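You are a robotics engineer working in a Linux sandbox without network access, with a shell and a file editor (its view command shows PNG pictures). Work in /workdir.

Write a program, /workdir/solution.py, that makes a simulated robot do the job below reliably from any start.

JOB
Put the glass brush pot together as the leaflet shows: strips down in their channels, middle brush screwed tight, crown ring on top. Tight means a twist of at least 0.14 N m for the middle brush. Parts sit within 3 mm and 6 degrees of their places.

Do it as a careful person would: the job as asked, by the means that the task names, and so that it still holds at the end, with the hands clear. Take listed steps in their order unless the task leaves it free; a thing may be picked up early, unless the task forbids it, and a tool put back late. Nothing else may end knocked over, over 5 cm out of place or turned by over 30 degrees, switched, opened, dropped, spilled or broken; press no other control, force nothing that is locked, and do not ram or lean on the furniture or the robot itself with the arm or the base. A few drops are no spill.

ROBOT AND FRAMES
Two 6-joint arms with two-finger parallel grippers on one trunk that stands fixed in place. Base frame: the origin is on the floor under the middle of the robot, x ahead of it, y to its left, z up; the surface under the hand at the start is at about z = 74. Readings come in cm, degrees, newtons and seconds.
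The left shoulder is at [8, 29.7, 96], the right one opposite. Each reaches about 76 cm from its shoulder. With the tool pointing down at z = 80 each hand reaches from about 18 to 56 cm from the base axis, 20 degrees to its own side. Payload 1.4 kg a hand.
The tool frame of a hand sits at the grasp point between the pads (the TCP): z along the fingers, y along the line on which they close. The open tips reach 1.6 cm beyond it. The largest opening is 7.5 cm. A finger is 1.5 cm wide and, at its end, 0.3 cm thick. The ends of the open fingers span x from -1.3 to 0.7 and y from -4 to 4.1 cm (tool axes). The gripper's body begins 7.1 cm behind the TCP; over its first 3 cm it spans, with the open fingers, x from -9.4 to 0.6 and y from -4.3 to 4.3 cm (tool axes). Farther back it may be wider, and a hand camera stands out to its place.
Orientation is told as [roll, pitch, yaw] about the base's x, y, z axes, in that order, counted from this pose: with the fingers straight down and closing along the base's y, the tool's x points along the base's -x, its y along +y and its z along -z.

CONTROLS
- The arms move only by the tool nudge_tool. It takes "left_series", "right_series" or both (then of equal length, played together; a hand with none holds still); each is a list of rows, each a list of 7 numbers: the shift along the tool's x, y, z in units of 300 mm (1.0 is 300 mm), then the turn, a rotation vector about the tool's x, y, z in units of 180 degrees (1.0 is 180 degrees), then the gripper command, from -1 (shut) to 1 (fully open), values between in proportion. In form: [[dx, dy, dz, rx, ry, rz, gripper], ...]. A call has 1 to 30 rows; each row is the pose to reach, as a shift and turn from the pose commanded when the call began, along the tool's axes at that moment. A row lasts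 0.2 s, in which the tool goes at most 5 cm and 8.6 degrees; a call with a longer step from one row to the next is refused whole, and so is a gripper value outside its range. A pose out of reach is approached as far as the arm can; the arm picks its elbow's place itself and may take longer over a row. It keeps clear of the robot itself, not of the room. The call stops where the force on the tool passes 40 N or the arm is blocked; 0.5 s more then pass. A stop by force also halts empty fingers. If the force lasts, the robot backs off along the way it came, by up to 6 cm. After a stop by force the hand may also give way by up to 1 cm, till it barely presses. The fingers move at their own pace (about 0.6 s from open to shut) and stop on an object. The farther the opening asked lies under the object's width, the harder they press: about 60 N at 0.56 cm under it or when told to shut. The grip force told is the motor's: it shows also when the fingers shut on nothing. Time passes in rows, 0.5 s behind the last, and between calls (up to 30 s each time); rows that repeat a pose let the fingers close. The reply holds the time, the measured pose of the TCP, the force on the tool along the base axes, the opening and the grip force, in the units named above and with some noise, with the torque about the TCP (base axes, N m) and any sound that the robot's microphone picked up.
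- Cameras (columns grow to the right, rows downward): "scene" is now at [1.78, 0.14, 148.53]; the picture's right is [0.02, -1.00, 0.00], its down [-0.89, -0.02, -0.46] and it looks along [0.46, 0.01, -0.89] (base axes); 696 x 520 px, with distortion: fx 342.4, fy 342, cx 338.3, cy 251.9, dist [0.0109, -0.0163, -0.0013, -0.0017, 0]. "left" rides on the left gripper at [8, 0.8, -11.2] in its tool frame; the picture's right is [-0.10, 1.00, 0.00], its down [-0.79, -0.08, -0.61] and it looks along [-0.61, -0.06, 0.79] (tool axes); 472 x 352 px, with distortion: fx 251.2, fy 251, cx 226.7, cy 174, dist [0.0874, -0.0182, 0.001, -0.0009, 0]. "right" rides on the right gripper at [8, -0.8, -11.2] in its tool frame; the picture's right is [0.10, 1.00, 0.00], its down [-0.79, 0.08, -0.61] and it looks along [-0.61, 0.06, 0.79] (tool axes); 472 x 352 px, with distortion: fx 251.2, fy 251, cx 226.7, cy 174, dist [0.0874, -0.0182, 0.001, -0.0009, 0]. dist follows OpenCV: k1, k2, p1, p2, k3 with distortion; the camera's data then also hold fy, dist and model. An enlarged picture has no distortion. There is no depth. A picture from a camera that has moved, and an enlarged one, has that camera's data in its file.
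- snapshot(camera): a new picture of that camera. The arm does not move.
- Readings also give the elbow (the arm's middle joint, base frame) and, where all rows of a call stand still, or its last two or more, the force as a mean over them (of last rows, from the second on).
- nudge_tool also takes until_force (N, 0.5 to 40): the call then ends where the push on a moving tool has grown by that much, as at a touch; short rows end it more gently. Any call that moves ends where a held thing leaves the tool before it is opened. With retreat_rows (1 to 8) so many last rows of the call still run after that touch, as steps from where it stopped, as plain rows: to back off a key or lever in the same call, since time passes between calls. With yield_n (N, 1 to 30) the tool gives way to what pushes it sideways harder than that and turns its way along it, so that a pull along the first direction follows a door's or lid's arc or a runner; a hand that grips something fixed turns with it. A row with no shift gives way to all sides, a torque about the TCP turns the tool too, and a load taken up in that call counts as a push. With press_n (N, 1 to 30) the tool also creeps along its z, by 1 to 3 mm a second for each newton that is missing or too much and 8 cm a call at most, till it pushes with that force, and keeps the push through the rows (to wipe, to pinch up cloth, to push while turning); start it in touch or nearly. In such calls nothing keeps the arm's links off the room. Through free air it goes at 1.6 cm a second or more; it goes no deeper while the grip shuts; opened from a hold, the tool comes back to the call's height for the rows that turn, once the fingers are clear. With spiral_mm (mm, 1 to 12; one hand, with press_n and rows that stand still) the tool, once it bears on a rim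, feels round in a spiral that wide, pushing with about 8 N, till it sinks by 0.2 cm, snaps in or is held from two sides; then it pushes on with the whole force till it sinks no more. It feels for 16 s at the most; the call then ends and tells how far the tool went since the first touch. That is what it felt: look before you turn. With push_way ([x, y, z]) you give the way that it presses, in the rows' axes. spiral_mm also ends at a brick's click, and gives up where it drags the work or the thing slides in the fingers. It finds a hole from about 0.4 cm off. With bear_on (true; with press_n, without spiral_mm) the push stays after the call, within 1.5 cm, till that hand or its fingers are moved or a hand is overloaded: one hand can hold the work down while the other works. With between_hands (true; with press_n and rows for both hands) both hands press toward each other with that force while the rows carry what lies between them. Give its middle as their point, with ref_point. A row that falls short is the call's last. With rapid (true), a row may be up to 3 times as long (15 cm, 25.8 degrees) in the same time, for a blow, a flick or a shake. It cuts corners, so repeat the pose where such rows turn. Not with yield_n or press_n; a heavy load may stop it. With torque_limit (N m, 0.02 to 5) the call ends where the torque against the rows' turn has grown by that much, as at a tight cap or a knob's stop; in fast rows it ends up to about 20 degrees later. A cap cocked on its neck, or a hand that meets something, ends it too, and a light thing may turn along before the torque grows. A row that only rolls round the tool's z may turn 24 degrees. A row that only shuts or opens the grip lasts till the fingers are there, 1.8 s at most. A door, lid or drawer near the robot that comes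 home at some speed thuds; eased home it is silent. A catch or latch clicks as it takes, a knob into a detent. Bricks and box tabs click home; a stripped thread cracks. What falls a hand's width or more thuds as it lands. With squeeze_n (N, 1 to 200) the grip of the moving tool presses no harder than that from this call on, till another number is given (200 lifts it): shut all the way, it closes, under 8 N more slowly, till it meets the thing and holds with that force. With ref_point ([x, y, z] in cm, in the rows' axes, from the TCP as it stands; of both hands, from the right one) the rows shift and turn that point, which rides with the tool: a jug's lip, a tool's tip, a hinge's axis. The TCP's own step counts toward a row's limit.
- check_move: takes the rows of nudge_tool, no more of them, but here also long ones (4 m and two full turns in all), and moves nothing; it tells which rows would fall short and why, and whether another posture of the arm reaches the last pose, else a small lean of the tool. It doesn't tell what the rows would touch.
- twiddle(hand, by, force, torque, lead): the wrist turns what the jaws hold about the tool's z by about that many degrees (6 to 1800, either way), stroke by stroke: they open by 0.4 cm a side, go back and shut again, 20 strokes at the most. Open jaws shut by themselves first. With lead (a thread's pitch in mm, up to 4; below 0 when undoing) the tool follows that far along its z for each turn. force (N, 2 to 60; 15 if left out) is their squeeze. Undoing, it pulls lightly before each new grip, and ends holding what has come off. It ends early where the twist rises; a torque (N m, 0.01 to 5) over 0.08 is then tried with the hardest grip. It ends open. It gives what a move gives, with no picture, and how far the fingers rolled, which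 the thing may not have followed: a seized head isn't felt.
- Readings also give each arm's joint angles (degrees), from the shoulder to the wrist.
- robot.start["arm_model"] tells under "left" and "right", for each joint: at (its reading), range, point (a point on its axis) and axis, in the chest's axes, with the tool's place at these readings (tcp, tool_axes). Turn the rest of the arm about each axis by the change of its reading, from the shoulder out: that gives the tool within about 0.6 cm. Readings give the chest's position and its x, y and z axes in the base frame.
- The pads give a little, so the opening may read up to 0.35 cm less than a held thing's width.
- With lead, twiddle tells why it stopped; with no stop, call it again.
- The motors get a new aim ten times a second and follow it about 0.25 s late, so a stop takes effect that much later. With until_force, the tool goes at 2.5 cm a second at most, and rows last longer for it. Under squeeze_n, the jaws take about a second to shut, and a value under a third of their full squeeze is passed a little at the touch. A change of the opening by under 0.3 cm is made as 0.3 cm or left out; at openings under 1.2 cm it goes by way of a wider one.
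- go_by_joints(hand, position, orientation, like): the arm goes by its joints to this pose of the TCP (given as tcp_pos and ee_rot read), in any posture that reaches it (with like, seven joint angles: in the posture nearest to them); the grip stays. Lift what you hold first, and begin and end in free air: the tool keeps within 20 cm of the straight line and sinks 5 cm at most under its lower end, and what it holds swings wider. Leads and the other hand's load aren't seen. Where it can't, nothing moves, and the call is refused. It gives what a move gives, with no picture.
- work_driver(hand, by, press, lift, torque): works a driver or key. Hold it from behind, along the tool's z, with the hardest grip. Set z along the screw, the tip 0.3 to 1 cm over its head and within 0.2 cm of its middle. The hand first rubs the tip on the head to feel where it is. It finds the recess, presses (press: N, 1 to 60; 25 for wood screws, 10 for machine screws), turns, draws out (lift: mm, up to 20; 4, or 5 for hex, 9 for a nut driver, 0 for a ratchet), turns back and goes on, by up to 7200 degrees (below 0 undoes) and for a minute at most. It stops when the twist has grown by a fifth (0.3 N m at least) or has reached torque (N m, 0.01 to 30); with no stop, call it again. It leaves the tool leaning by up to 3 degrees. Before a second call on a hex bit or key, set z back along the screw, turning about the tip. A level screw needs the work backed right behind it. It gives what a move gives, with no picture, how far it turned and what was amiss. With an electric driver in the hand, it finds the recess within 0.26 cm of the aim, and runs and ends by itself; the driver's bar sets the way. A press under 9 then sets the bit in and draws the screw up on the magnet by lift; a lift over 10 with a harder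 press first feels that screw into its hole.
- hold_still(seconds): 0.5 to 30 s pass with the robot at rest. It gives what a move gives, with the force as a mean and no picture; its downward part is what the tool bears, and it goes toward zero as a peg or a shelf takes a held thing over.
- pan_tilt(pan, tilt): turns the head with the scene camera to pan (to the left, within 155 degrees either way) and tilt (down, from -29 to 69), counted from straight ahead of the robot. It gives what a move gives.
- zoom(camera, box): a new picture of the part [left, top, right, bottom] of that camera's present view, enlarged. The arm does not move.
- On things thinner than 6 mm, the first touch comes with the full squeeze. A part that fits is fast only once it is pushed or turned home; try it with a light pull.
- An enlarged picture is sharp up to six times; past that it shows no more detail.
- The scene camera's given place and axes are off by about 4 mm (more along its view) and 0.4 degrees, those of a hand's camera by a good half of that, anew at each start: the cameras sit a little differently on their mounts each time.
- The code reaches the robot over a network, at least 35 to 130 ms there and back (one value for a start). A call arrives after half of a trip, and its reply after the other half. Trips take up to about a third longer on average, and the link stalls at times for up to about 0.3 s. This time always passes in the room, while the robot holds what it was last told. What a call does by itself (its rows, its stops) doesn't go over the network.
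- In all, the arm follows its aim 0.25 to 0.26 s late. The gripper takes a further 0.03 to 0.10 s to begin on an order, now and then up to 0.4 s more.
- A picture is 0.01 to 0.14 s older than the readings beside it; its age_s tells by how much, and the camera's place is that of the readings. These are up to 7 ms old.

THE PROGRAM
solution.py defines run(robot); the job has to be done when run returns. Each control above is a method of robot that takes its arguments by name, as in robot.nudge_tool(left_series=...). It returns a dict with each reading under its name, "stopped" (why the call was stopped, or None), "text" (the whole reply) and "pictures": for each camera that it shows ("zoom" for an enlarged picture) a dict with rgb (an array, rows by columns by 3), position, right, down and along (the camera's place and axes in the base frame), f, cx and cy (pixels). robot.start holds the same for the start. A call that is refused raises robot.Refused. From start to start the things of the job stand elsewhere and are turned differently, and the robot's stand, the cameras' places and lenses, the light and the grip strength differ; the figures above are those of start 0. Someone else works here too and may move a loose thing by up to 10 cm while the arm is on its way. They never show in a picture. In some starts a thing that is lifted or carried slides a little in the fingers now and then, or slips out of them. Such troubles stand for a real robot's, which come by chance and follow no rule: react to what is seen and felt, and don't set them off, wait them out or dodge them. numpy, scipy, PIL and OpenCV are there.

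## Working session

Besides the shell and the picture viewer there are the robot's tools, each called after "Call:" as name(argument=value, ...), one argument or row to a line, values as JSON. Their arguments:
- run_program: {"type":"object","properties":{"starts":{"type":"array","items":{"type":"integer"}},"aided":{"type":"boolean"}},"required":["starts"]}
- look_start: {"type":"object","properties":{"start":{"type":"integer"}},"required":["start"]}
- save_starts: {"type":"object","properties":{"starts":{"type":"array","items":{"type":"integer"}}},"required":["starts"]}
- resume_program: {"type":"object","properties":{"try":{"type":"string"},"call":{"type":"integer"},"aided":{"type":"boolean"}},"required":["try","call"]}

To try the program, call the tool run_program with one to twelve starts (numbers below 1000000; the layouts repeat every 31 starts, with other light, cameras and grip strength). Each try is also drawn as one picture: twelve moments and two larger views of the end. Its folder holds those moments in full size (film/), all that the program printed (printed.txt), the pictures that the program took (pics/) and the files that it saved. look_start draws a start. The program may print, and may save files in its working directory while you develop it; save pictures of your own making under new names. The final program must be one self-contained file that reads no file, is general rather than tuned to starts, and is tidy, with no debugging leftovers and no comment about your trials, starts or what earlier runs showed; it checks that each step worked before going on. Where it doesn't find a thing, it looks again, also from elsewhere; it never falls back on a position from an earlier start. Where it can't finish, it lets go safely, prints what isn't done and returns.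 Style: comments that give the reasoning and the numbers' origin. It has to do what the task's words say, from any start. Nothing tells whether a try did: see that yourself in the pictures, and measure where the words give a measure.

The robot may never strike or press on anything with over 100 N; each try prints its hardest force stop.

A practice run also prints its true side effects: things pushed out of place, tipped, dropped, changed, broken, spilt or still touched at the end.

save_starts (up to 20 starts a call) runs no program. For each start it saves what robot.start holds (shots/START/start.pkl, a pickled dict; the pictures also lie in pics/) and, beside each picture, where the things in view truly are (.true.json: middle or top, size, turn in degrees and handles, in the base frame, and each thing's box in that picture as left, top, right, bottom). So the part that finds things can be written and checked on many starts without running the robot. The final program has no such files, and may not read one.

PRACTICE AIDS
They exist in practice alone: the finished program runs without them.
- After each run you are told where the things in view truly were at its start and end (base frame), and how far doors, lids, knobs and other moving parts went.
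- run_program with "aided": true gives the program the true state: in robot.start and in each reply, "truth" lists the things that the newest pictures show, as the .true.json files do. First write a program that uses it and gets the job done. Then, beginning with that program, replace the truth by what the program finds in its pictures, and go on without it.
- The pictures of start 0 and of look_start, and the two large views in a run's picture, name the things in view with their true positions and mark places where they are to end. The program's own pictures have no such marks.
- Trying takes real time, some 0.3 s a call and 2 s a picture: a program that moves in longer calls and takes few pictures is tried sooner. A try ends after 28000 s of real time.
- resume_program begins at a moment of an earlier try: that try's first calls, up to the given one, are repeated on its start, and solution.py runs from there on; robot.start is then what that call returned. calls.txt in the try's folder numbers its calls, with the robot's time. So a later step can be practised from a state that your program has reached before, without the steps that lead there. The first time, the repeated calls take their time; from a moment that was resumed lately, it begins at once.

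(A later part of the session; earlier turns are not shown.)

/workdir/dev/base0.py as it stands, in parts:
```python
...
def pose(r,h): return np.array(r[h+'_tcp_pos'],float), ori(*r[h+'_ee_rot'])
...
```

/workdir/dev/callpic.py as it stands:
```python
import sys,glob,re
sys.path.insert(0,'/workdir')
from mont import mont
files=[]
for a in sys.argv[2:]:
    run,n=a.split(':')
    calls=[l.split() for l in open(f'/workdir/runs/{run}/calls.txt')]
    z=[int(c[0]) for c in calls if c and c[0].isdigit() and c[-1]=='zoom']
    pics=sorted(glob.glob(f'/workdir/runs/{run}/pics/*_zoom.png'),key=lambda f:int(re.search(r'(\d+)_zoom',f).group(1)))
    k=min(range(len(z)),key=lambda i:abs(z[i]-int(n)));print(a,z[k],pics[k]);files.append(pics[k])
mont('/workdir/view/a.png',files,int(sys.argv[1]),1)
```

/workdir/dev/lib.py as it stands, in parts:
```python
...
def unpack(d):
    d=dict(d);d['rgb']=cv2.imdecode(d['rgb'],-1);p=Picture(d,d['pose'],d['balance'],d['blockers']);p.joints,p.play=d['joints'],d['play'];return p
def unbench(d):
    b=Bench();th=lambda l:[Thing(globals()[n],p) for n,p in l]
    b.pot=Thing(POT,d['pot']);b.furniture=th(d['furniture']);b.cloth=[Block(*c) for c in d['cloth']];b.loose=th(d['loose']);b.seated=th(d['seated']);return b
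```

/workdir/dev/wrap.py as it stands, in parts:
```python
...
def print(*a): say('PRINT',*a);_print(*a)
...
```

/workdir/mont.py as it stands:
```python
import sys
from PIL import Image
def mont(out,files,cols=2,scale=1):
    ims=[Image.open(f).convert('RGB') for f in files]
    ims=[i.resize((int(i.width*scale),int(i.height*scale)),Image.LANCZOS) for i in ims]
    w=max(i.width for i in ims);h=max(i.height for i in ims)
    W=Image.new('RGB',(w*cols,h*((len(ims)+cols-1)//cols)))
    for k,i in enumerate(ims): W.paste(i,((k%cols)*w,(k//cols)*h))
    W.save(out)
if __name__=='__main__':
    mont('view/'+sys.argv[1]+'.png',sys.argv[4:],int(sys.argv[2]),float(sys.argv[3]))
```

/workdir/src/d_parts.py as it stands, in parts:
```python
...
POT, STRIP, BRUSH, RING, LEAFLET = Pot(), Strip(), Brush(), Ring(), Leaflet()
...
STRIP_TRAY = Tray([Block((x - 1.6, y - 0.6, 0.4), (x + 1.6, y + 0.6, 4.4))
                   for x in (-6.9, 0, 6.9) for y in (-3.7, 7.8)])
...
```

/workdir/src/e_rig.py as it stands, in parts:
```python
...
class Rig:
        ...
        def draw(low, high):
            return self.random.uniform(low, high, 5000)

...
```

Call:
run_program(
  starts=[93,96,98,99,70,103,104,46,79,112,113,137],
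  aided=true,
)

```text
start 93: the program ran to its end; ended at 747 s after 515 calls; force stops 0; side effects: none; picture: runs/024_start93/film.png
truly, at the start (base frame, cm): brush pot middle [41.4, 1.9, 82.1], turned 83.0 degrees; brush strip middle [34.2, 29.6, 75.5], turned -11.0 degrees; brush strip middle [51.4, 45.3, 75.1], turned -67.0 degrees; brush strip middle [24.8, 14.1, 75.7], turned -112.0 degrees; brush strip middle [29.8, 33.4, 75.9], turned -172.0 degrees; brush strip middle [60.5, 27.2, 75.6], turned 179.0 degrees; brush strip middle [37.0, 45.0, 75.1], turned 109.0 degrees; crown ring middle [49.0, -35.4, 75.9], turned -70.0 degrees; middle brush middle [25.4, -21.5, 76.5], turned -11.0 degrees; strip tray middle [42.6, 26.8, 76.2], turned -84.0 degrees
truly, at the end (base frame, cm): brush pot middle [41.4, 1.9, 82.1], turned 83.0 degrees; brush strip middle [38.0, -2.5, 82.3], turned 143.0 degrees; brush strip middle [43.6, -3.3, 82.3], turned -157.0 degrees; brush strip middle [39.3, 7.1, 82.3], turned 23.0 degrees; brush strip middle [35.9, 2.6, 82.3], turned 83.0 degrees; brush strip middle [47.0, 1.2, 82.3], turned -97.0 degrees; brush strip middle [44.9, 6.3, 82.3], turned -37.0 degrees; crown ring middle [41.5, 1.8, 87.7], turned -7.0 degrees; middle brush middle [41.4, 1.9, 83.5], turned -86.0 degrees; ring tray middle [47.9, -36.7, 76.7], turned -92.0 degrees; strip tray middle [42.6, 26.8, 76.2], turned -84.0 degrees
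The brush pot is put together.

start 96: the program ran to its end; ended at 848 s after 596 calls; force stops 1, the hardest at 40 N; side effects: none; picture: runs/024_start96/film.png
truly, at the start (base frame, cm): brush pot middle [47.1, 0.8, 82.1], turned 101.0 degrees; brush strip middle [31.5, 50.7, 75.1], turned -179.0 degrees; brush strip middle [60.8, 24.5, 76.2], turned 64.0 degrees; brush strip middle [49.3, 27.7, 75.9], turned -72.0 degrees; brush strip middle [48.0, 15.0, 75.7], turned -4.0 degrees; brush strip middle [36.3, 32.6, 75.5], turned 20.0 degrees; brush strip middle [46.1, 32.9, 75.5], turned -46.0 degrees; crown ring middle [50.8, -26.9, 75.9], turned -88.0 degrees; middle brush middle [26.4, -26.7, 76.5], turned 170.0 degrees; strip tray middle [45.6, 31.9, 76.2], turned -82.0 degrees; ring tray middle [46.7, -25.5, 76.7], turned -88.0 degrees
truly, at the end (base frame, cm): brush pot middle [47.1, 0.8, 82.1], turned 101.0 degrees; brush strip middle [49.0, 6.1, 82.3], turned -19.0 degrees; brush strip middle [41.6, -0.3, 82.3], turned 101.0 degrees; brush strip middle [50.8, -3.4, 82.3], turned -139.0 degrees; brush strip middle [43.5, 5.0, 82.3], turned 41.0 degrees; brush strip middle [52.6, 1.8, 82.3], turned -79.0 degrees; brush strip middle [45.3, -4.6, 82.3], turned 161.0 degrees; crown ring middle [47.1, 0.7, 87.7], turned -114.0 degrees; middle brush middle [47.1, 0.8, 83.5], turned 103.0 degrees; strip tray middle [45.8, 31.7, 76.2], turned -82.0 degrees
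Setback: the fingers closed to 4.7 cm on something 3.1 cm wide.
Setback: the strip isn't where it was.
The brush pot is put together.

start 98: the program ran to its end; ended at 770 s after 536 calls; force stops 0; side effects: none; picture: runs/024_start98/film.png
truly, at the start (base frame, cm): brush pot middle [44.5, -0.5, 82.1], turned -1.0 degrees; brush strip middle [42.0, 33.3, 76.1], turned 133.0 degrees; brush strip middle [49.8, 44.0, 75.1], turned -127.0 degrees; brush strip middle [52.1, 32.2, 76.1], turned 120.0 degrees; brush strip middle [62.1, 25.4, 75.8], turned -11.0 degrees; brush strip middle [38.1, 22.6, 76.1], turned 153.0 degrees; brush strip middle [52.7, 23.8, 75.5], turned -25.0 degrees; crown ring middle [51.0, -45.3, 75.9], turned 66.0 degrees; middle brush middle [31.1, -28.3, 76.5], turned -39.0 degrees; strip tray middle [48.7, 25.8, 76.2], turned -107.0 degrees
truly, at the end (base frame, cm): brush pot middle [44.5, -0.5, 82.1], turned -1.0 degrees; brush strip middle [39.7, 2.4, 82.3], turned 59.0 degrees; brush strip middle [39.6, -3.3, 82.3], turned 119.0 degrees; brush strip middle [44.3, -6.1, 82.3], turned 179.0 degrees; brush strip middle [49.3, -3.4, 82.3], turned -121.0 degrees; brush strip middle [44.6, 5.1, 82.3], turned -1.0 degrees; brush strip middle [49.4, 2.1, 82.3], turned -61.0 degrees; crown ring middle [44.5, -0.6, 87.7], turned 57.0 degrees; middle brush middle [44.5, -0.5, 83.5], turned 114.0 degrees; ring tray middle [51.3, -43.2, 76.7], turned -95.0 degrees
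Setback: the strip isn't where it was.
The brush pot is put together.

start 99: the program ran to its end; ended at 979 s after 621 calls; force stops 0; side effects: none; picture: runs/024_start99/film.png
truly, at the start (base frame, cm): brush pot middle [43.2, -0.9, 82.1], turned -155.0 degrees; brush strip middle [49.0, 43.4, 75.6], turned -80.0 degrees; brush strip middle [35.8, 43.3, 75.9], turned -124.0 degrees; brush strip middle [32.9, 6.1, 75.5], turned 111.0 degrees; brush strip middle [64.6, 41.8, 75.1], turned 2.0 degrees; brush strip middle [47.5, 35.2, 76.1], turned -2.0 degrees; brush strip middle [50.9, 17.7, 75.8], turned -97.0 degrees; crown ring middle [53.6, -28.9, 75.9], turned -12.0 degrees; middle brush middle [32.0, -22.7, 76.5], turned -20.0 degrees; ring tray middle [52.2, -29.0, 76.7], turned -78.0 degrees; strip tray middle [48.5, 29.0, 76.2], turned -90.0 degrees
truly, at the end (base frame, cm): brush pot middle [43.2, -0.9, 82.1], turned -155.0 degrees; brush strip middle [40.9, 4.2, 82.3], turned 25.0 degrees; brush strip middle [46.4, 3.7, 82.3], turned -35.0 degrees; brush strip middle [40.0, -5.5, 82.3], turned 145.0 degrees; brush strip middle [45.6, -6.0, 82.3], turned -155.0 degrees; brush strip middle [48.8, -1.3, 82.3], turned -95.0 degrees; brush strip middle [37.6, -0.5, 82.3], turned 85.0 degrees; crown ring middle [43.3, -1.0, 87.7], turned 43.0 degrees; middle brush middle [43.2, -0.9, 83.5], turned -149.0 degrees
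Setback: the strip has slid in the fingers.
Setback: no free way for the left arm.
Setback: the strip has slid in the fingers.
Setback: the crown ring slipped out of the right hand.
The brush pot is put together.

start 70: the program ran to its end; ended at 884 s after 572 calls; force stops 0; side effects: none; picture: runs/024_start70/film.png
truly, at the start (base frame, cm): brush pot middle [45.5, -13.2, 82.1], turned -55.0 degrees; brush strip middle [27.9, 31.0, 75.7], turned -133.0 degrees; brush strip middle [42.7, 29.6, 76.0], turned 125.0 degrees; brush strip middle [51.3, 26.0, 76.1], turned -91.0 degrees; brush strip middle [33.3, 30.5, 75.7], turned -108.0 degrees; brush strip middle [49.1, 1.3, 75.1], turned -78.0 degrees; brush strip middle [34.7, 12.6, 75.5], turned -10.0 degrees; crown ring middle [46.8, -45.0, 75.9], turned -160.0 degrees; middle brush middle [32.7, -25.6, 76.5], turned 104.0 degrees; strip tray middle [43.4, 15.8, 76.2], turned -85.0 degrees; ring tray middle [42.5, -43.9, 76.7], turned -74.0 degrees
truly, at the end (base frame, cm): brush pot middle [45.5, -13.2, 82.1], turned -55.0 degrees; brush strip middle [40.5, -10.8, 82.3], turned 65.0 degrees; brush strip middle [41.0, -16.4, 82.3], turned 125.0 degrees; brush strip middle [46.0, -18.8, 82.3], turned -175.0 degrees; brush strip middle [50.7, -15.5, 82.3], turned -115.0 degrees; brush strip middle [45.1, -7.6, 82.3], turned 5.0 degrees; brush strip middle [50.2, -10.0, 82.3], turned -55.0 degrees; crown ring middle [45.6, -13.2, 87.7], turned -26.0 degrees; middle brush middle [45.5, -13.2, 83.5], turned 153.0 degrees; ring tray middle [42.5, -43.9, 76.7], turned -74.0 degrees
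The brush pot is put together.

start 103: the program ran to its end; ended at 936 s after 637 calls; force stops 0; side effects: none; picture: runs/024_start103/film.png
truly, at the start (base frame, cm): brush pot middle [45.7, -13.4, 82.1], turned -7.0 degrees; brush strip middle [57.6, 21.8, 75.1], turned -4.0 degrees; brush strip middle [50.2, 3.9, 75.1], turned 82.0 degrees; brush strip middle [41.9, 21.3, 75.5], turned 152.0 degrees; brush strip middle [38.7, 38.3, 75.7], turned 113.0 degrees; brush strip middle [39.2, 4.8, 75.7], turned 29.0 degrees; brush strip middle [30.7, 21.0, 75.5], turned -14.0 degrees; crown ring middle [46.4, -45.2, 75.9], turned 101.0 degrees; middle brush middle [25.8, -33.5, 76.5], turned 179.0 degrees; strip tray middle [41.5, 23.2, 76.2], turned -96.0 degrees
truly, at the end (base frame, cm): brush pot middle [47.2, -18.8, 82.1], turned -5.0 degrees; brush strip middle [42.7, -15.6, 82.3], turned 55.0 degrees; brush strip middle [52.3, -16.4, 82.3], turned -65.0 degrees; brush strip middle [47.7, -13.2, 82.3], turned -5.0 degrees; brush strip middle [42.1, -21.2, 82.3], turned 115.0 degrees; brush strip middle [51.8, -22.0, 82.3], turned -125.0 degrees; brush strip middle [46.8, -24.4, 82.3], turned 175.0 degrees; crown ring middle [47.2, -18.9, 87.7], turned -74.0 degrees; middle brush middle [47.2, -18.8, 83.5], turned -180.0 degrees; ring tray middle [46.2, -43.2, 76.7], turned -90.0 degrees
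Setback: the pot has been moved.
Setback: the strip has slid in the fingers.
Setback: the strip has slid in the fingers.
Setback: the way is out of reach.
The brush pot is put together.

start 104: the program ran to its end; ended at 866 s after 613 calls; force stops 0; side effects: none; picture: runs/024_start104/film.png
truly, at the start (base frame, cm): brush pot middle [52.0, -6.1, 82.1], turned -4.0 degrees; brush strip middle [53.5, 9.8, 75.1], turned -99.0 degrees; brush strip middle [32.9, 23.8, 75.9], turned 171.0 degrees; brush strip middle [56.1, 24.4, 76.1], turned 0.0 degrees; brush strip middle [53.4, 24.3, 75.5], turned -5.0 degrees; brush strip middle [25.7, 7.6, 75.1], turned -150.0 degrees; brush strip middle [33.5, 43.9, 75.1], turned 173.0 degrees; crown ring middle [41.9, -42.3, 75.9], turned 143.0 degrees; middle brush middle [40.5, -24.2, 76.5], turned -88.0 degrees; strip tray middle [43.5, 24.0, 76.2], turned -90.0 degrees; ring tray middle [43.5, -39.0, 76.7], turned -90.0 degrees
truly, at the end (base frame, cm): brush pot middle [52.0, -6.1, 82.1], turned -4.0 degrees; brush strip middle [56.7, -9.2, 82.3], turned -124.0 degrees; brush strip middle [57.0, -3.6, 82.3], turned -64.0 degrees; brush strip middle [47.3, -3.0, 82.3], turned 56.0 degrees; brush strip middle [51.6, -11.7, 82.3], turned 176.0 degrees; brush strip middle [47.0, -8.6, 82.3], turned 116.0 degrees; brush strip middle [52.4, -0.5, 82.3], turned -4.0 degrees; crown ring middle [52.0, -6.1, 87.7], turned -66.0 degrees; middle brush middle [52.0, -6.1, 83.5], turned -25.0 degrees; ring tray middle [43.5, -39.0, 76.7], turned -90.0 degrees
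The brush pot is put together.

start 46: the program ran to its end; ended at 790 s after 533 calls; force stops 0; side effects: none; picture: runs/024_start46/film.png
truly, at the start (base frame, cm): brush pot middle [41.5, -11.6, 82.1], turned 86.0 degrees; brush strip middle [62.6, 42.9, 75.1], turned 127.0 degrees; brush strip middle [40.9, 3.2, 75.7], turned -29.0 degrees; brush strip middle [47.7, 43.6, 75.1], turned -141.0 degrees; brush strip middle [32.5, 28.7, 75.6], turned -10.0 degrees; brush strip middle [39.7, 14.5, 76.1], turned -77.0 degrees; brush strip middle [46.3, 36.6, 75.9], turned -116.0 degrees; crown ring middle [48.9, -42.0, 75.9], turned -95.0 degrees; middle brush middle [25.7, -26.2, 76.5], turned -23.0 degrees; ring tray middle [45.1, -40.2, 76.7], turned -95.0 degrees; brush pot leaflet middle [71.5, -19.3, 87.3], turned -90.0 degrees; strip tray middle [47.3, 26.2, 76.2], turned -98.0 degrees
truly, at the end (base frame, cm): brush pot middle [41.5, -11.7, 82.1], turned 86.0 degrees; brush strip middle [43.9, -16.7, 82.3], turned -155.0 degrees; brush strip middle [39.1, -6.6, 82.3], turned 26.0 degrees; brush strip middle [47.0, -12.1, 82.3], turned -94.0 degrees; brush strip middle [44.7, -7.1, 82.3], turned -34.0 degrees; brush strip middle [35.9, -11.2, 82.3], turned 85.0 degrees; brush strip middle [38.3, -16.3, 82.3], turned 146.0 degrees; crown ring middle [41.5, -11.7, 87.7], turned 94.0 degrees; middle brush middle [41.5, -11.7, 83.5], turned 108.0 degrees; ring tray middle [45.1, -40.2, 76.7], turned -95.0 degrees
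The brush pot is put together.

start 79: the program ran to its end; ended at 824 s after 571 calls; force stops 0; side effects: none; picture: runs/024_start79/film.png
truly, at the start (base frame, cm): brush pot middle [50.7, -14.7, 82.1], turned -171.0 degrees; brush strip middle [52.1, -0.2, 75.7], turned -177.0 degrees; brush strip middle [44.5, 3.3, 75.6], turned -144.0 degrees; brush strip middle [53.0, 14.5, 75.5], turned -29.0 degrees; brush strip middle [41.5, 14.9, 77.0], turned 52.0 degrees; brush strip middle [50.0, 22.1, 75.5], turned -103.0 degrees; brush strip middle [30.3, 8.8, 75.1], turned 136.0 degrees; crown ring middle [56.9, -49.0, 75.9], turned -94.0 degrees; middle brush middle [52.3, -29.8, 76.5], turned -91.0 degrees; strip tray middle [51.6, 18.2, 76.2], turned -103.0 degrees
truly, at the end (base frame, cm): brush pot middle [50.7, -14.7, 82.1], turned -171.0 degrees; brush strip middle [49.8, -9.2, 82.3], turned 9.0 degrees; brush strip middle [55.9, -16.7, 82.3], turned -111.0 degrees; brush strip middle [46.4, -18.2, 82.3], turned 129.0 degrees; brush strip middle [45.4, -12.8, 82.3], turned 69.0 degrees; brush strip middle [51.6, -20.2, 82.3], turned -171.0 degrees; brush strip middle [55.0, -11.1, 82.3], turned -51.0 degrees; crown ring middle [50.7, -14.7, 87.7], turned 24.0 degrees; middle brush middle [50.7, -14.7, 83.5], turned 70.0 degrees; ring tray middle [53.0, -47.2, 76.7], turned -94.0 degrees
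Setback: the crown ring isn't where it was.
Setback: the crown ring slipped out of the right hand.
The brush pot is put together.

start 112: the program ran to its end; ended at 844 s after 595 calls; force stops 0; side effects: none; picture: runs/024_start112/film.png
truly, at the start (base frame, cm): brush pot middle [41.6, -5.6, 82.1], turned -179.0 degrees; brush strip middle [41.6, 18.0, 75.8], turned -91.0 degrees; brush strip middle [45.4, 43.2, 75.8], turned -59.0 degrees; brush strip middle [53.3, 26.4, 76.1], turned -174.0 degrees; brush strip middle [42.5, 29.3, 75.5], turned 8.0 degrees; brush strip middle [34.5, 37.2, 76.1], turned 120.0 degrees; brush strip middle [26.2, 13.5, 75.1], turned 22.0 degrees; crown ring middle [47.5, -35.5, 75.9], turned -90.0 degrees; middle brush middle [26.8, -20.7, 76.5], turned -64.0 degrees; strip tray middle [43.5, 29.0, 76.2], turned -90.0 degrees; ring tray middle [43.5, -34.0, 76.7], turned -90.0 degrees
truly, at the end (base frame, cm): brush pot middle [41.6, -5.6, 82.1], turned -179.0 degrees; brush strip middle [46.5, -8.3, 82.3], turned -119.0 degrees; brush strip middle [36.8, -8.5, 82.3], turned 121.0 degrees; brush strip middle [41.8, -11.2, 82.3], turned -179.0 degrees; brush strip middle [46.4, -2.6, 82.3], turned -59.0 degrees; brush strip middle [36.7, -3.0, 82.3], turned 61.0 degrees; brush strip middle [41.4, 0.0, 82.3], turned 1.0 degrees; crown ring middle [41.7, -5.6, 87.7], turned -172.0 degrees; middle brush middle [41.6, -5.6, 83.5], turned 163.0 degrees; ring tray middle [43.5, -34.0, 76.7], turned -90.0 degrees; strip tray middle [43.5, 29.0, 76.2], turned -90.0 degrees
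The brush pot is put together.

start 113: the program ran to its end; ended at 609 s after 373 calls; force stops 0; side effects: none; picture: runs/024_start113/film.png
truly, at the start (base frame, cm): brush pot middle [50.0, -12.1, 82.1], turned -20.0 degrees; brush strip middle [50.2, 2.3, 75.7], turned 26.0 degrees; brush strip middle [60.0, 33.4, 75.9], turned 127.0 degrees; brush strip middle [51.9, 25.1, 76.1], turned 2.0 degrees; brush strip middle [58.3, 17.9, 75.5], turned 170.0 degrees; brush strip middle [40.4, 13.5, 76.1], turned -164.0 degrees; brush strip middle [40.0, 25.0, 77.0], turned 38.0 degrees; crown ring middle [59.6, -42.1, 75.9], turned 180.0 degrees; middle brush middle [30.5, -33.6, 76.5], turned -15.0 degrees; strip tray middle [48.2, 19.4, 76.2], turned -95.0 degrees
truly, at the end (base frame, cm): brush pot middle [50.0, -12.1, 82.1], turned -20.0 degrees; brush strip middle [55.5, -11.2, 82.3], turned -80.0 degrees; brush strip middle [44.5, -13.1, 82.3], turned 99.0 degrees; brush strip middle [52.0, -6.9, 82.3], turned -20.0 degrees; brush strip middle [58.3, 17.9, 75.5], turned 170.0 degrees; brush strip middle [53.6, -16.5, 82.3], turned -140.0 degrees; brush strip middle [46.5, -7.8, 82.3], turned 40.0 degrees; crown ring middle [59.6, -42.1, 75.9], turned 180.0 degrees; middle brush middle [30.5, -33.6, 76.5], turned -15.0 degrees
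Setback: the strip has slid in the fingers.
No strip is to be found within reach.
Not done: strips down in their channels; middle brush on its post; middle brush tight; crown ring on top.

start 137: the program ran to its end; ended at 875 s after 587 calls; force stops 0; side effects: none; picture: runs/024_start137/film.png
truly, at the start (base frame, cm): brush pot middle [45.6, -14.4, 82.1], turned 6.0 degrees; brush strip middle [57.1, 15.7, 75.1], turned 13.0 degrees; brush strip middle [22.3, 11.3, 76.4], turned -128.0 degrees; brush strip middle [54.4, 11.9, 75.5], turned -173.0 degrees; brush strip middle [43.9, 3.3, 75.9], turned -82.0 degrees; brush strip middle [22.4, 23.1, 75.1], turned 174.0 degrees; brush strip middle [38.7, 19.4, 75.5], turned -26.0 degrees; crown ring middle [42.9, -55.7, 75.9], turned -79.0 degrees; middle brush middle [38.9, -33.9, 76.5], turned 99.0 degrees; strip tray middle [38.5, 14.0, 76.2], turned -90.0 degrees; brush pot leaflet middle [67.3, -18.6, 87.3], turned -91.0 degrees
truly, at the end (base frame, cm): brush pot middle [45.6, -14.4, 82.1], turned 6.0 degrees; brush strip middle [50.8, -16.6, 82.3], turned -114.0 degrees; brush strip middle [40.5, -12.1, 82.3], turned 66.0 degrees; brush strip middle [41.1, -17.7, 82.3], turned 126.0 degrees; brush strip middle [50.2, -11.2, 82.3], turned -54.0 degrees; brush strip middle [45.1, -8.8, 82.3], turned 6.0 degrees; brush strip middle [46.2, -20.0, 82.3], turned -174.0 degrees; crown ring middle [45.7, -14.5, 87.7], turned -30.0 degrees; middle brush middle [45.6, -14.4, 83.5], turned 77.0 degrees; ring tray middle [37.6, -53.4, 76.7], turned -89.0 degrees
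The brush pot is put together.
```

```bash
cd /workdir && tail -22 runs/024_start113/trace.txt | cut -c1-200; grep -n "located\|EDGES" runs/024_start113/trace.txt | cut -c1-200; echo; grep -n -B9 -A12 "  ! .*force\|closed to" runs/024_start96/trace.txt | cut -c1-230
```

```text
[324 t484 r1162 c118]     step [ 0.14 -0.11  0.2 ]
[325 t485 r1163 c118]     step [ 0.09 -0.09  0.19]
[326 t486 r1165 c118]     step [ 0.03 -0.08  0.13]
[327 t487 r1167 c118]     step [ 0.   -0.12 -0.54]
[330 t489 r1175 c118]   recog STRIP [ 0.03  0.01 -0.11] [-0.1 -0.   0.2] share 0.82 [42. 42.] like 8.11 sd [0.04 0.03 0.04]
[330 t489 r1175 c118]   held off seat [ 0.06 -0.03 -2.2 ] [-0.1 -0.2  0.3] vs truth [-0.06  0.04  0.  ]
[330 t489 r1175 c118]   ENTERED
[335 t496 r1189 c118]   lowered to [-0.07 -0.    1.01] for 0.70 F [0.5 0.9 1.7]
[337 t498 r1194 c118]   released at 0.70
[340 t504 r1204 c118]   pot now [ 0.  0. -0.] [-0.  0.  0.] share 0.79 tried 287.00
[341 t504 r1208 c120] SEATS strip [4] 0.97/28/-0.12 0.95/35/-0.03 0.87/26/0.01 1.00/31/-0.00 0.00/0/0.00 0.97/28/-0.12
[347 t522 r1252 c133] located STRIP [58.15 18.12 75.48] z [0.12 0.99 0.  ] x [ 0.99 -0.12 -0.1 ] share 0.66 like 17.94
[349 t526 r1261 c136] located STRIP [58.28 18.18 75.31] z [0.12 0.99 0.  ] x [ 0.99 -0.12 -0.1 ] share 0.76 like 19.42
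[354 t544 r1302 c147] located STRIP [58.41 18.23 75.13] z [0.12 0.99 0.  ] x [ 0.99 -0.12 -0.1 ] share 0.70 like 18.94
[356 t547 r1310 c149] located STRIP [58.28 18.18 75.31] z [0.12 0.99 0.  ] x [ 0.99 -0.12 -0.1 ] share 0.79 like 19.60
[362 t566 r1366 c160] located STRIP [58.31 18.01 75.25] z [0.12 0.99 0.01] x [ 0.99 -0.12 -0.09] share 0.69 like 18.90
[364 t569 r1379 c162] located STRIP [58.28 18.18 75.32] z [0.12 0.99 0.01] x [ 0.99 -0.12 -0.09] share 0.69 like 19.26
[369 t586 r1424 c173] located STRIP [58.37 18.2  75.22] z [0.12 0.99 0.01] x [ 0.99 -0.12 -0.08] share 0.63 like 18.08
[372 t593 r1440 c176] located STRIP [58.34 18.2  75.24] z [0.12 0.99 0.01] x [ 0.99 -0.12 -0.09] share 0.71 like 17.48
[372 t593 r1453 c187] PRINT No strip is to be found within reach.
[373 t609 r1476 c187] PRINT Not done: strips down in their channels; middle brush on its post; middle brush tight; crown ring on top.
[373 t609 r1476 c187] done
1:[7 t6 r18 c1] EDGES [ 27.9 -66.9  42.1]
16:[49 t56 r154 c13] located BRUSH [ 30.45 -33.57  76.32] z [-0.25 -0.97 -0.01] x [ 0.08 -0.01 -1.  ] share 0.65 like 63.94
17:[54 t63 r174 c16] located RING [ 59.61 -41.93  75.84] z [-0.  0.  1.] x [-0.95 -0.32 -0.  ] share 0.89 like 125.08
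20:[67 t80 r239 c26] located STRIP [51.84 25.37 75.81] z [ 0.02 -1.    0.02] x [ 0.01 -0.02 -1.  ] share 0.98 like 33.72
21:[70 t86 r255 c28] located STRIP [40.36 13.74 75.66] z [-0.28  0.96 -0.  ] x [ 0.03  0.   -1.  ] share 0.95 like 28.57
22:[72 t91 r267 c31] located STRIP [39.9  25.26 76.7 ] z [ 0.6  -0.77  0.19] x [ 0.13 -0.14 -0.98] share 0.96 like 29.13
23:[74 t95 r277 c33] located STRIP [50.32  2.56 75.17] z [ 0.44 -0.9  -0.  ] x [ 0.03  0.01 -1.  ] share 0.98 like 31.29
24:[76 t99 r290 c35] located STRIP [60.08 33.83 75.43] z [-0.47  0.88 -0.12] x [-0.88 -0.47 -0.01] share 0.96 like 17.82
25:[78 t104 r300 c37] located STRIP [58.21 18.15 75.4 ] z [0.12 0.99 0.  ] x [ 0.99 -0.12 -0.09] share 0.70 like 17.76
26:[81 t110 r312 c40] located STRIP [58.23 18.16 75.4 ] z [0.12 0.99 0.01] x [ 0.99 -0.12 -0.08] share 0.79 like 18.26
181:[347 t522 r1252 c133] located STRIP [58.15 18.12 75.48] z [0.12 0.99 0.  ] x [ 0.99 -0.12 -0.1 ] share 0.66 like 17.94
182:[349 t526 r1261 c136] located STRIP [58.28 18.18 75.31] z [0.12 0.99 0.  ] x [ 0.99 -0.12 -0.1 ] share 0.76 like 19.42
183:[354 t544 r1302 c147] located STRIP [58.41 18.23 75.13] z [0.12 0.99 0.  ] x [ 0.99 -0.12 -0.1 ] share 0.70 like 18.94
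184:[356 t547 r1310 c149] located STRIP [58.28 18.18 75.31] z [0.12 0.99 0.  ] x [ 0.99 -0.12 -0.1 ] share 0.79 like 19.60
185:[362 t566 r1366 c160] located STRIP [58.31 18.01 75.25] z [0.12 0.99 0.01] x [ 0.99 -0.12 -0.09] share 0.69 like 18.90
186:[364 t569 r1379 c162] located STRIP [58.28 18.18 75.32] z [0.12 0.99 0.01] x [ 0.99 -0.12 -0.09] share 0.69 like 19.26
187:[369 t586 r1424 c173] located STRIP [58.37 18.2  75.22] z [0.12 0.99 0.01] x [ 0.99 -0.12 -0.08] share 0.63 like 18.08
188:[372 t593 r1440 c176] located STRIP [58.34 18.2  75.24] z [0.12 0.99 0.01] x [ 0.99 -0.12 -0.09] share 0.71 like 17.48

137-[278 t361 r903 c93]   ENTERED
138-[283 t367 r917 c93]   lowered to [0.05 0.02 0.37] for 0.00 F [-0.8 -0.8  0.3]
139-[285 t370 r922 c93]   released at 0.00
140-[288 t376 r931 c93]   pot now [-0.  0.  0.] [-0.  -0.   0.1] share 0.81 tried 298.00
141-[289 t376 r940 c96] SEATS strip [4, 5] 0.87/26/-0.11 1.00/32/-0.09 0.97/30/0.06 0.61/20/0.00 0.00/0/0.00 0.00/0/0.00
142-[291 t380 r947 c96] TAKE  left STRIP [46.06 33.1  75.41] w3.1 z6.1 lean90 open 5.50 q [ 11.  46.   2. -52.  -7.  36.]
143-[293 t382 r952 c97]   recog STRIP [-0.19  0.07 -0.01] [-0.2  0.   6. ] share 0.87 [112.] like 14.15 sd [0.02 0.16 0.03]
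144-[295 t385 r954 c97]   reach left 2 calls, off [-0.  0.  0.] 0.10 F [-1.3 -0.5  0.6] misses [0.25]
145-[302 t391 r968 c97]   reach left 7 calls, off [-0.16  0.12  0.32] 0.51 F [-4.5  2.  11.3] misses [0.48, 0.44, 0.46, 0.42, 0.39, 0.38]
146:[303 t392 r970 c97]    ! nudge_tool stopped in row 1 (left hand): the force on the tool passed its limit at 40 N (the readings are from after the stop); the commanded pose is now the measured one 
147:[303 t392 r970 c97] PRINT Setback: the fingers closed to 4.7 cm on something 3.1 cm wide.
148-[307 t396 r978 c97]   pot now [-0.  0.  0.] [-0.  -0.   0.1] share 0.82 tried 298.00
149-[308 t396 r983 c100] SEATS strip [4, 5] 0.90/27/-0.11 1.00/32/-0.09 1.00/31/0.06 0.70/23/-0.00 0.00/0/0.00 0.00/0/0.00
150-[314 t405 r1006 c105] located STRIP [46.4  33.06 75.46] z [-0.64 -0.77  0.  ] x [-0.75  0.63 -0.2 ] share 0.75 like 12.37
151-[316 t411 r1025 c109] located STRIP [49.41 27.62 75.82] z [0.95 0.31 0.03] x [-0.03  0.    1.  ] share 0.55 like 7.61
152-[318 t416 r1039 c113] located STRIP [49.4  27.62 75.8 ] z [0.95 0.31 0.03] x [-0.03  0.    1.  ] share 0.66 like 9.21
153-[319 t422 r1046 c113] TAKE  left STRIP [46.45 33.   75.45] w3.1 z3.1 lean90 open 4.50 q [ 14.  50.  -6. -50.  -8.  37.]
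154-[321 t425 r1053 c114]   recog STRIP [ 0.32 -0.1  -0.1 ] [-0.9 -0.3 -1.8] share 0.88 [45.] like 12.75 sd [0.05 0.38 0.21]
155-[322 t426 r1055 c114]   reach left 1 calls, off [0.06 0.02 0.17] 0.47 F [ 3.9  1.4 -0.1] misses []
156-[323 t428 r1058 c114]   reach left 1 calls, off [-0.07  0.05 -0.09] 0.40 F [-0.3  0.9  0.9] misses []
157-[324 t429 r1061 c114]   gap 2.95
158-[327 t436 r1078 c115] TAKE  right STRIP [45.4  26.65 92.67] w1.3 z12.2 lean60 open 3.70 q [  40.   57.  -24. -119.   74.   43.]
159-[332 t442 r1093 c115]   recog STRIP [0.16 0.2  0.29] [ 1.6 -0.3 -2.6] share 0.80 [78. 57.] like 3.83 sd [0.03 0.2  0.02]
```

View /workdir/runs/024_start113/film/11_609s.png

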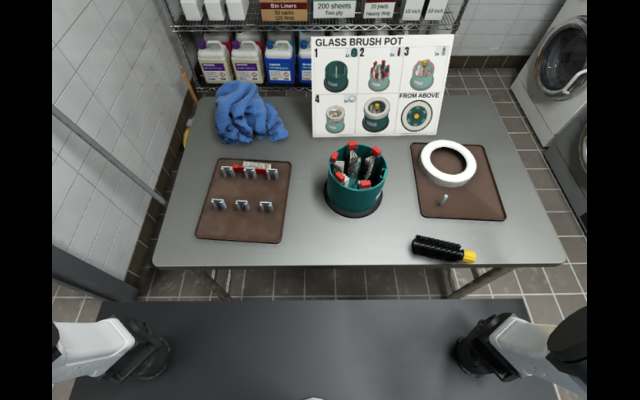

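```bash
cd /workdir && ./py dev/callpic.py 3 024_start113:346 024_start113:347 024_start113:349; ls -d runs/*start20 runs/*start51 runs/*start82 2>/dev/null; for r in runs/02*start20 runs/02*start51; do echo $r; grep -n "TAKE.*\[5[6-9]\.[0-9]* *1[6-9]\|SWEEP\|Setback" $r/trace.txt | cut -c1-200; done; cat dev/t_brush.py | head -30; cat dev/t_tiers.py
```

```text
024_start113:346 345 /workdir/runs/024_start113/pics/386_zoom.png
024_start113:347 347 /workdir/runs/024_start113/pics/388_zoom.png
024_start113:349 349 /workdir/runs/024_start113/pics/390_zoom.png
runs/010_start20
runs/019_start20
runs/021_start51
runs/02*start20
runs/021_start51
164:[294 t420 r1397 c138] TAKE ROUGH roll -8 left STRIP [58.02 18.5  75.54] w3.2 z3.7 lean75 open 5.64 q [-16.  65. -39. -37. -14. -80.]
import sys
__name__='x';exec(open('/workdir/dev/fake.py').read())
def job_at(r,part,k=0):
    job=mkjob(r);e=[e for e in logs(r) if e['kind']=='choose' and e['part']==part][k];d=e['bench'];b=job.bench;th=lambda l:[Thing(globals()[n],p) for n,p in l]
    b.pot=Thing(POT,d['pot']);b.loose=th(d['loose']);b.seated=th(d['seated']);job.planner.mishaps=e['mishaps']
    for a,s in zip(job.rig.arms,e['arms']): a.errors=s['errors']
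    return job
if len(sys.argv)>1 and sys.argv[0].endswith('t_brush.py'):
  for r in sys.argv[1:]:
    job=job_at(r,'BRUSH');p=job.planner;t=job.bench.known(BRUSH)[0];g=BRUSH.grips
    _print(r,t.pose[:3,3],t.pose[:3,2],[(_name(f.part),f.pose[:2,3]) for f in job.bench.furniture])
    for arm in job.rig.arms:
        s,h=p.picks(arm,t,g);o=p.all_places(arm,BRUSH).max(0)
        for k in range(len(s)):
            if s[k]>-np.inf or (arm.name=='right' and o[k]>-np.inf): _print('  ',arm.name,_gname(g.poses[k],3),'pick %.1f place %.1f'%(s[k],o[k]))
import sys
ARGS=sys.argv[1:];__name__='x';exec(open('/workdir/dev/fake.py').read())
_dj=dijkstra;SZ=[]
def dijkstra(c,**k): SZ.append(len(c));return _dj(c,**k)
ST=[]
@_hook(Rig,'route')
def _(old,self,arm,goal,margin,blocks):
    SZ.clear();t=_time.process_time()
    try: r=old(self,arm,goal,margin,blocks)
    except Setback: r=None;raise
    finally: ST.append((bool(arm.part),len(dict.fromkeys(SZ)),_time.process_time()-t,r is None))
    return r
MEET=[]
@_hook(Planner,'meeting')
def _(old,self,*a):
    r=old(self,*a);MEET.append(r and (round(float(self.bench.inside(placed(r[0],[STRIP.middle])[0]))),round(placed(r[0],[STRIP.middle])[0,2]-74)));return r
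for r in ARGS:
    job=mkjob(r);ST.clear();MEET.clear()
    try: job.do()
    except Exception: say(traceback.format_exc())
    S=np.array(ST)
    _print(r,len(job.bench.seated),'loaded tiers',np.bincount(S[S[:,0]>0,1].astype(int),minlength=5),'empty',np.bincount(S[S[:,0]==0,1].astype(int),minlength=5),'cpu %.0f'%S[:,2].sum(),'fails',S[:,3].sum(),MEET,flush=True)grep: runs/02*start20/trace.txt: No such file or directory
```

View /workdir/view/a.png

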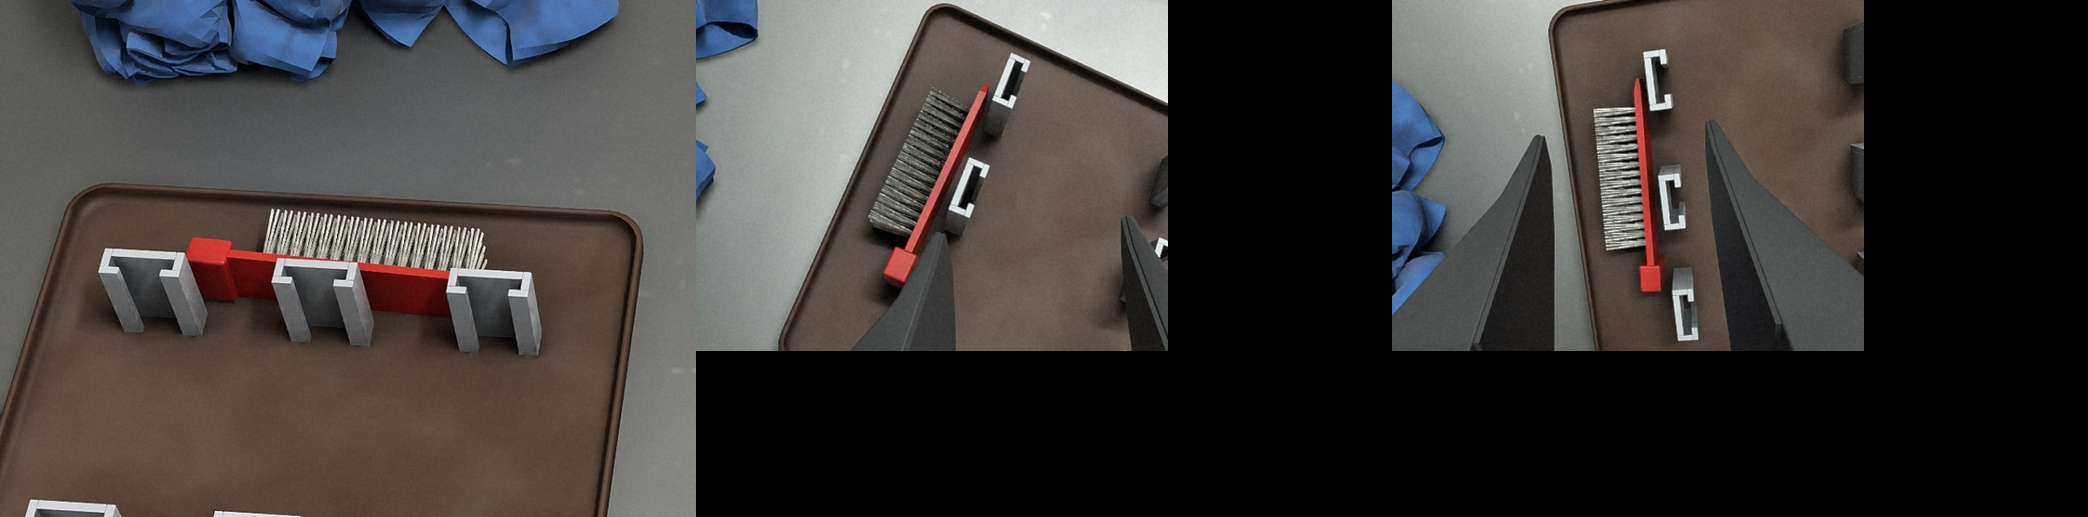

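```bash
cd /workdir && cat dev/t_furn.py | head -40; cat > /tmp/t.py <<'EOF'
from dev.lib import *
L=log('024_start113')
for e in L:
    if e['truth']:
        t=[x for x in e['truth'] if 'tray' in x.get('name','')]
        if t: print(t);break
e=[e for e in L if e['kind']=='choose'][-1]
print(e.keys());print(e['bench']['furniture'],e['bench']['loose'],e['bench']['pot'])
EOF
./py /tmp/t.py
```

```text
from dev.t_table import *
truth=pickle.load(open('dev/furn_truth.pkl','rb'))
runs=sorted([r for r in os.listdir('runs') if r[:3]>='017' and os.path.exists(f'runs/{r}/log.pkl')],key=lambda r:(int(r.split('start')[1])%31,r))
class R: pass
E={}
for r in runs:
    try: wide,b=wide_of(r)
    except EOFError: continue
    lay=int(r.split('start')[1])%31
    fs=sorted(glob.glob(f'runs/{r}/pics/*_zoom.png'),key=lambda f:int(re.search(r'(\d+)_zoom',f).group(1)))
    def pic(k):
        f=fs[k];p=json.load(open(f[:-4]+'.json'));p['rgb']=np.array(Image.open(f).convert('RGB'))
        return Picture(p,wide.pose,white_balance(np.array(Image.open(f'runs/{r}/pics/000_scene.png').convert('RGB'))),np.zeros((0,4)))
    rig=R();rig.bench=b;q=[pic(3),pic(4)];rig.picture=lambda *a:q.pop(0)
    b.furniture=[];b.loose=[];b.seated=[]
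    s=Surveyor(rig);s.find_table(wide);("-f" in sys.argv) and s.find_furniture(wide);E[lay]=b.edges
    t=''
    for th in b.furniture:
        n={STRIP_TRAY:'strip tray',RING_TRAY:'ring tray',LEAFLET:'brush pot leaflet'}[th.part];T=truth.get((lay,n));p=th.pose
        if T and th.part is not LEAFLET: t+=f' | {n} {(p[:2,3]-T["centre"][:2]).round(1)} {(np.degrees(np.arctan2(p[1,0],p[0,0]))-T["yaw"]+180)%360-180:.0f}'
    print(lay,r,np.round(b.edges,1),'w %.1f'%(b.edges[2]-b.edges[1]),t)
pickle.dump(E,open('dev/edges.pkl','wb'))
[{'name': 'strip tray', 'centre': [48.2, 19.4, 76.2], 'size': [24.0, 28.0, 4.4], 'yaw': -95.0, 'tilt': 0, 'foot_top_z': [74.0, 78.4]}]
dict_keys(['kind', 'n', 'truth', 'part', 'free', 'mishaps', 'bench', 'head', 'arms'])
[('LEAFLET', array([[  0.02,   1.  ,   0.  ,  74.66],
       [ -1.  ,   0.02,   0.  , -20.97],
       [  0.  ,   0.  ,   1.  ,  74.23],
       [  0.  ,   0.  ,   0.  ,   1.  ]])), ('STRIP_TRAY', array([[-0.08,  1.  ,  0.  , 48.07],
       [-1.  , -0.08,  0.  , 19.66],
       [ 0.  , -0.  ,  1.  , 74.  ],
       [ 0.  ,  0.  ,  0.  ,  1.  ]])), ('RING_TRAY', array([[ -0.06,   1.  ,  -0.  ,  54.44],
       [ -1.  ,  -0.06,   0.  , -43.53],
       [  0.  ,   0.  ,   1.  ,  74.  ],
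       [  0.  ,   0.  ,   0.  ,   1.  ]]))] [('BRUSH', array([[  0.08,   0.97,  -0.25,  32.45],
       [ -0.01,  -0.25,  -0.97, -25.86],
       [ -1.  ,   0.08,  -0.01,  76.66],
       [  0.  ,   0.  ,   0.  ,   1.  ]])), ('RING', array([[ -0.95,   0.32,  -0.  ,  59.69],
       [ -0.32,  -0.95,   0.  , -41.79],
       [ -0.  ,   0.  ,   1.  ,  77.47],
       [  0.  ,   0.  ,   0.  ,   1.  ]])), ('STRIP', array([[ 0.99, -0.09,  0.12, 56.24],
       [-0.12,  0.02,  0.99, 12.24],
       [-0.09, -1.  ,  0.01, 75.25],
       [ 0.  ,  0.  ,  0.  ,  1.  ]]))] [[  0.99  -0.17  -0.    49.86]
 [  0.17   0.99  -0.   -11.93]
 [  0.     0.     1.    87.  ]
 [  0.     0.     0.     1.  ]]
```

```bash
cd /workdir && cat > dev/t_hold.py <<'EOF'
from dev.lib import *
from mont import mont
files=[]
for k,a in enumerate(sys.argv[1:]):
    r,n=a.split(':');e=min([e for e in log(r) if e['kind']=='locate'],key=lambda e:abs(e['n']-int(n)))
    b=unbench(e['bench']);tray=[t for t in b.furniture if t.part is STRIP_TRAY][0]
    for j,p in enumerate(e['pictures'][:3]):
        p=unpack(p);im=draw(p,[(STRIP_TRAY,tray.pose),(STRIP,e['seen'][1])],1.4 if j else 1)
        f=f'/workdir/view/h{k}{j}.png';cv2.imwrite(f,im[...,::-1]);files.append(f)
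mont('/workdir/view/a.png',files,3,1)
EOF
./py dev/t_hold.py 024_start113:349 024_start96:318
cat > dev/t_trayerr.py <<'EOF'
from dev.lib import *
import os
for r in sorted(os.listdir('/workdir/runs'),key=lambda r:int(r.split('start')[1])%31):
    if r[:3]<'023': continue
    L=log(r);T={}
    for e in L[:60]:
        for x in e['truth'] or []: T.setdefault(x['name'],x)
    if 'strip tray' not in T: continue
    e=[e for e in L if e['kind']=='choose'][0];b=unbench(e['bench']);p=[t for t in b.furniture if t.part is STRIP_TRAY][0].pose
    pe=b.pot.pose[:2,3]-T['brush pot']['centre'][:2]
    print(r,'tray',(p[:2,3]-T['strip tray']['centre'][:2]).round(2),'%.1f'%((np.degrees(np.arctan2(p[1,0],p[0,0]))-T['strip tray']['yaw']+180)%360-180),'pot',pe.round(2),'rel',(p[:2,3]-T['strip tray']['centre'][:2]-pe).round(2))
EOF
./py dev/t_trayerr.py
```

```text
024_start93 tray [0.31 0.39] 0.7 pot [0.37 0.3 ] rel [-0.06  0.09]
023_start94 tray [0.03 0.35] 0.1 pot [-0.02  0.09] rel [0.05 0.26]
023_start95 tray [-0.22  0.06] 0.2 pot [-0.22  0.03] rel [-0.01  0.03]
024_start96 tray [-0.08  0.03] -0.0 pot [-0.09 -0.04] rel [0.   0.07]
023_start65 tray [ 0.61 -0.23] -0.1 pot [ 0.53 -0.51] rel [0.08 0.28]
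023_start66 tray [0.73 0.12] -0.3 pot [ 0.51 -0.06] rel [0.22 0.17]
023_start67 tray [0.13 0.36] 0.3 pot [0.13 0.31] rel [-0.01  0.05]
024_start98 tray [0.11 0.15] 0.2 pot [0.11 0.09] rel [-0.01  0.06]
024_start99 tray [-0.41 -0.26] 0.0 pot [-0.51 -0.43] rel [0.1  0.17]
023_start100 tray [ 0.23 -0.17] -0.5 pot [-0.04 -0.39] rel [0.27 0.22]
024_start70 tray [0.11 0.22] 0.2 pot [0.23 0.16] rel [-0.12  0.06]
023_start71 tray [0.2  0.15] 0.7 pot [0.24 0.03] rel [-0.05  0.12]
024_start103 tray [0.5  0.07] 0.4 pot [ 1.9  -5.35] rel [-1.4   5.42]
024_start104 tray [0.35 0.05] 0.1 pot [0.32 0.02] rel [0.03 0.04]
023_start74 tray [-0.2   0.12] -0.1 pot [-0.3 -0.1] rel [0.1  0.22]
024_start137 tray [0.38 0.2 ] 0.2 pot [0.41 0.  ] rel [-0.03  0.2 ]
023_start106 tray [-0.06  0.07] 0.1 pot [-0.04  0.06] rel [-0.03  0.01]
023_start107 tray [-0.15  0.02] 0.1 pot [-0.15 -0.13] rel [0.   0.15]
024_start46 tray [ 0.07 -0.05] 0.3 pot [ 0.01 -0.17] rel [0.06 0.11]
023_start109 tray [0.13 0.24] -0.6 pot [-0.03  0.08] rel [0.16 0.16]
024_start79 tray [0.85 0.33] -0.1 pot [0.92 0.33] rel [-0.07 -0.  ]
023_start111 tray [0.38 0.53] -0.2 pot [0.34 0.53] rel [0.04 0.  ]
024_start112 tray [ 0.49 -0.03] 0.0 pot [ 0.39 -0.09] rel [0.1  0.06]
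024_start113 tray [-0.13  0.26] 0.7 pot [-0.14  0.17] rel [0.   0.09]
```

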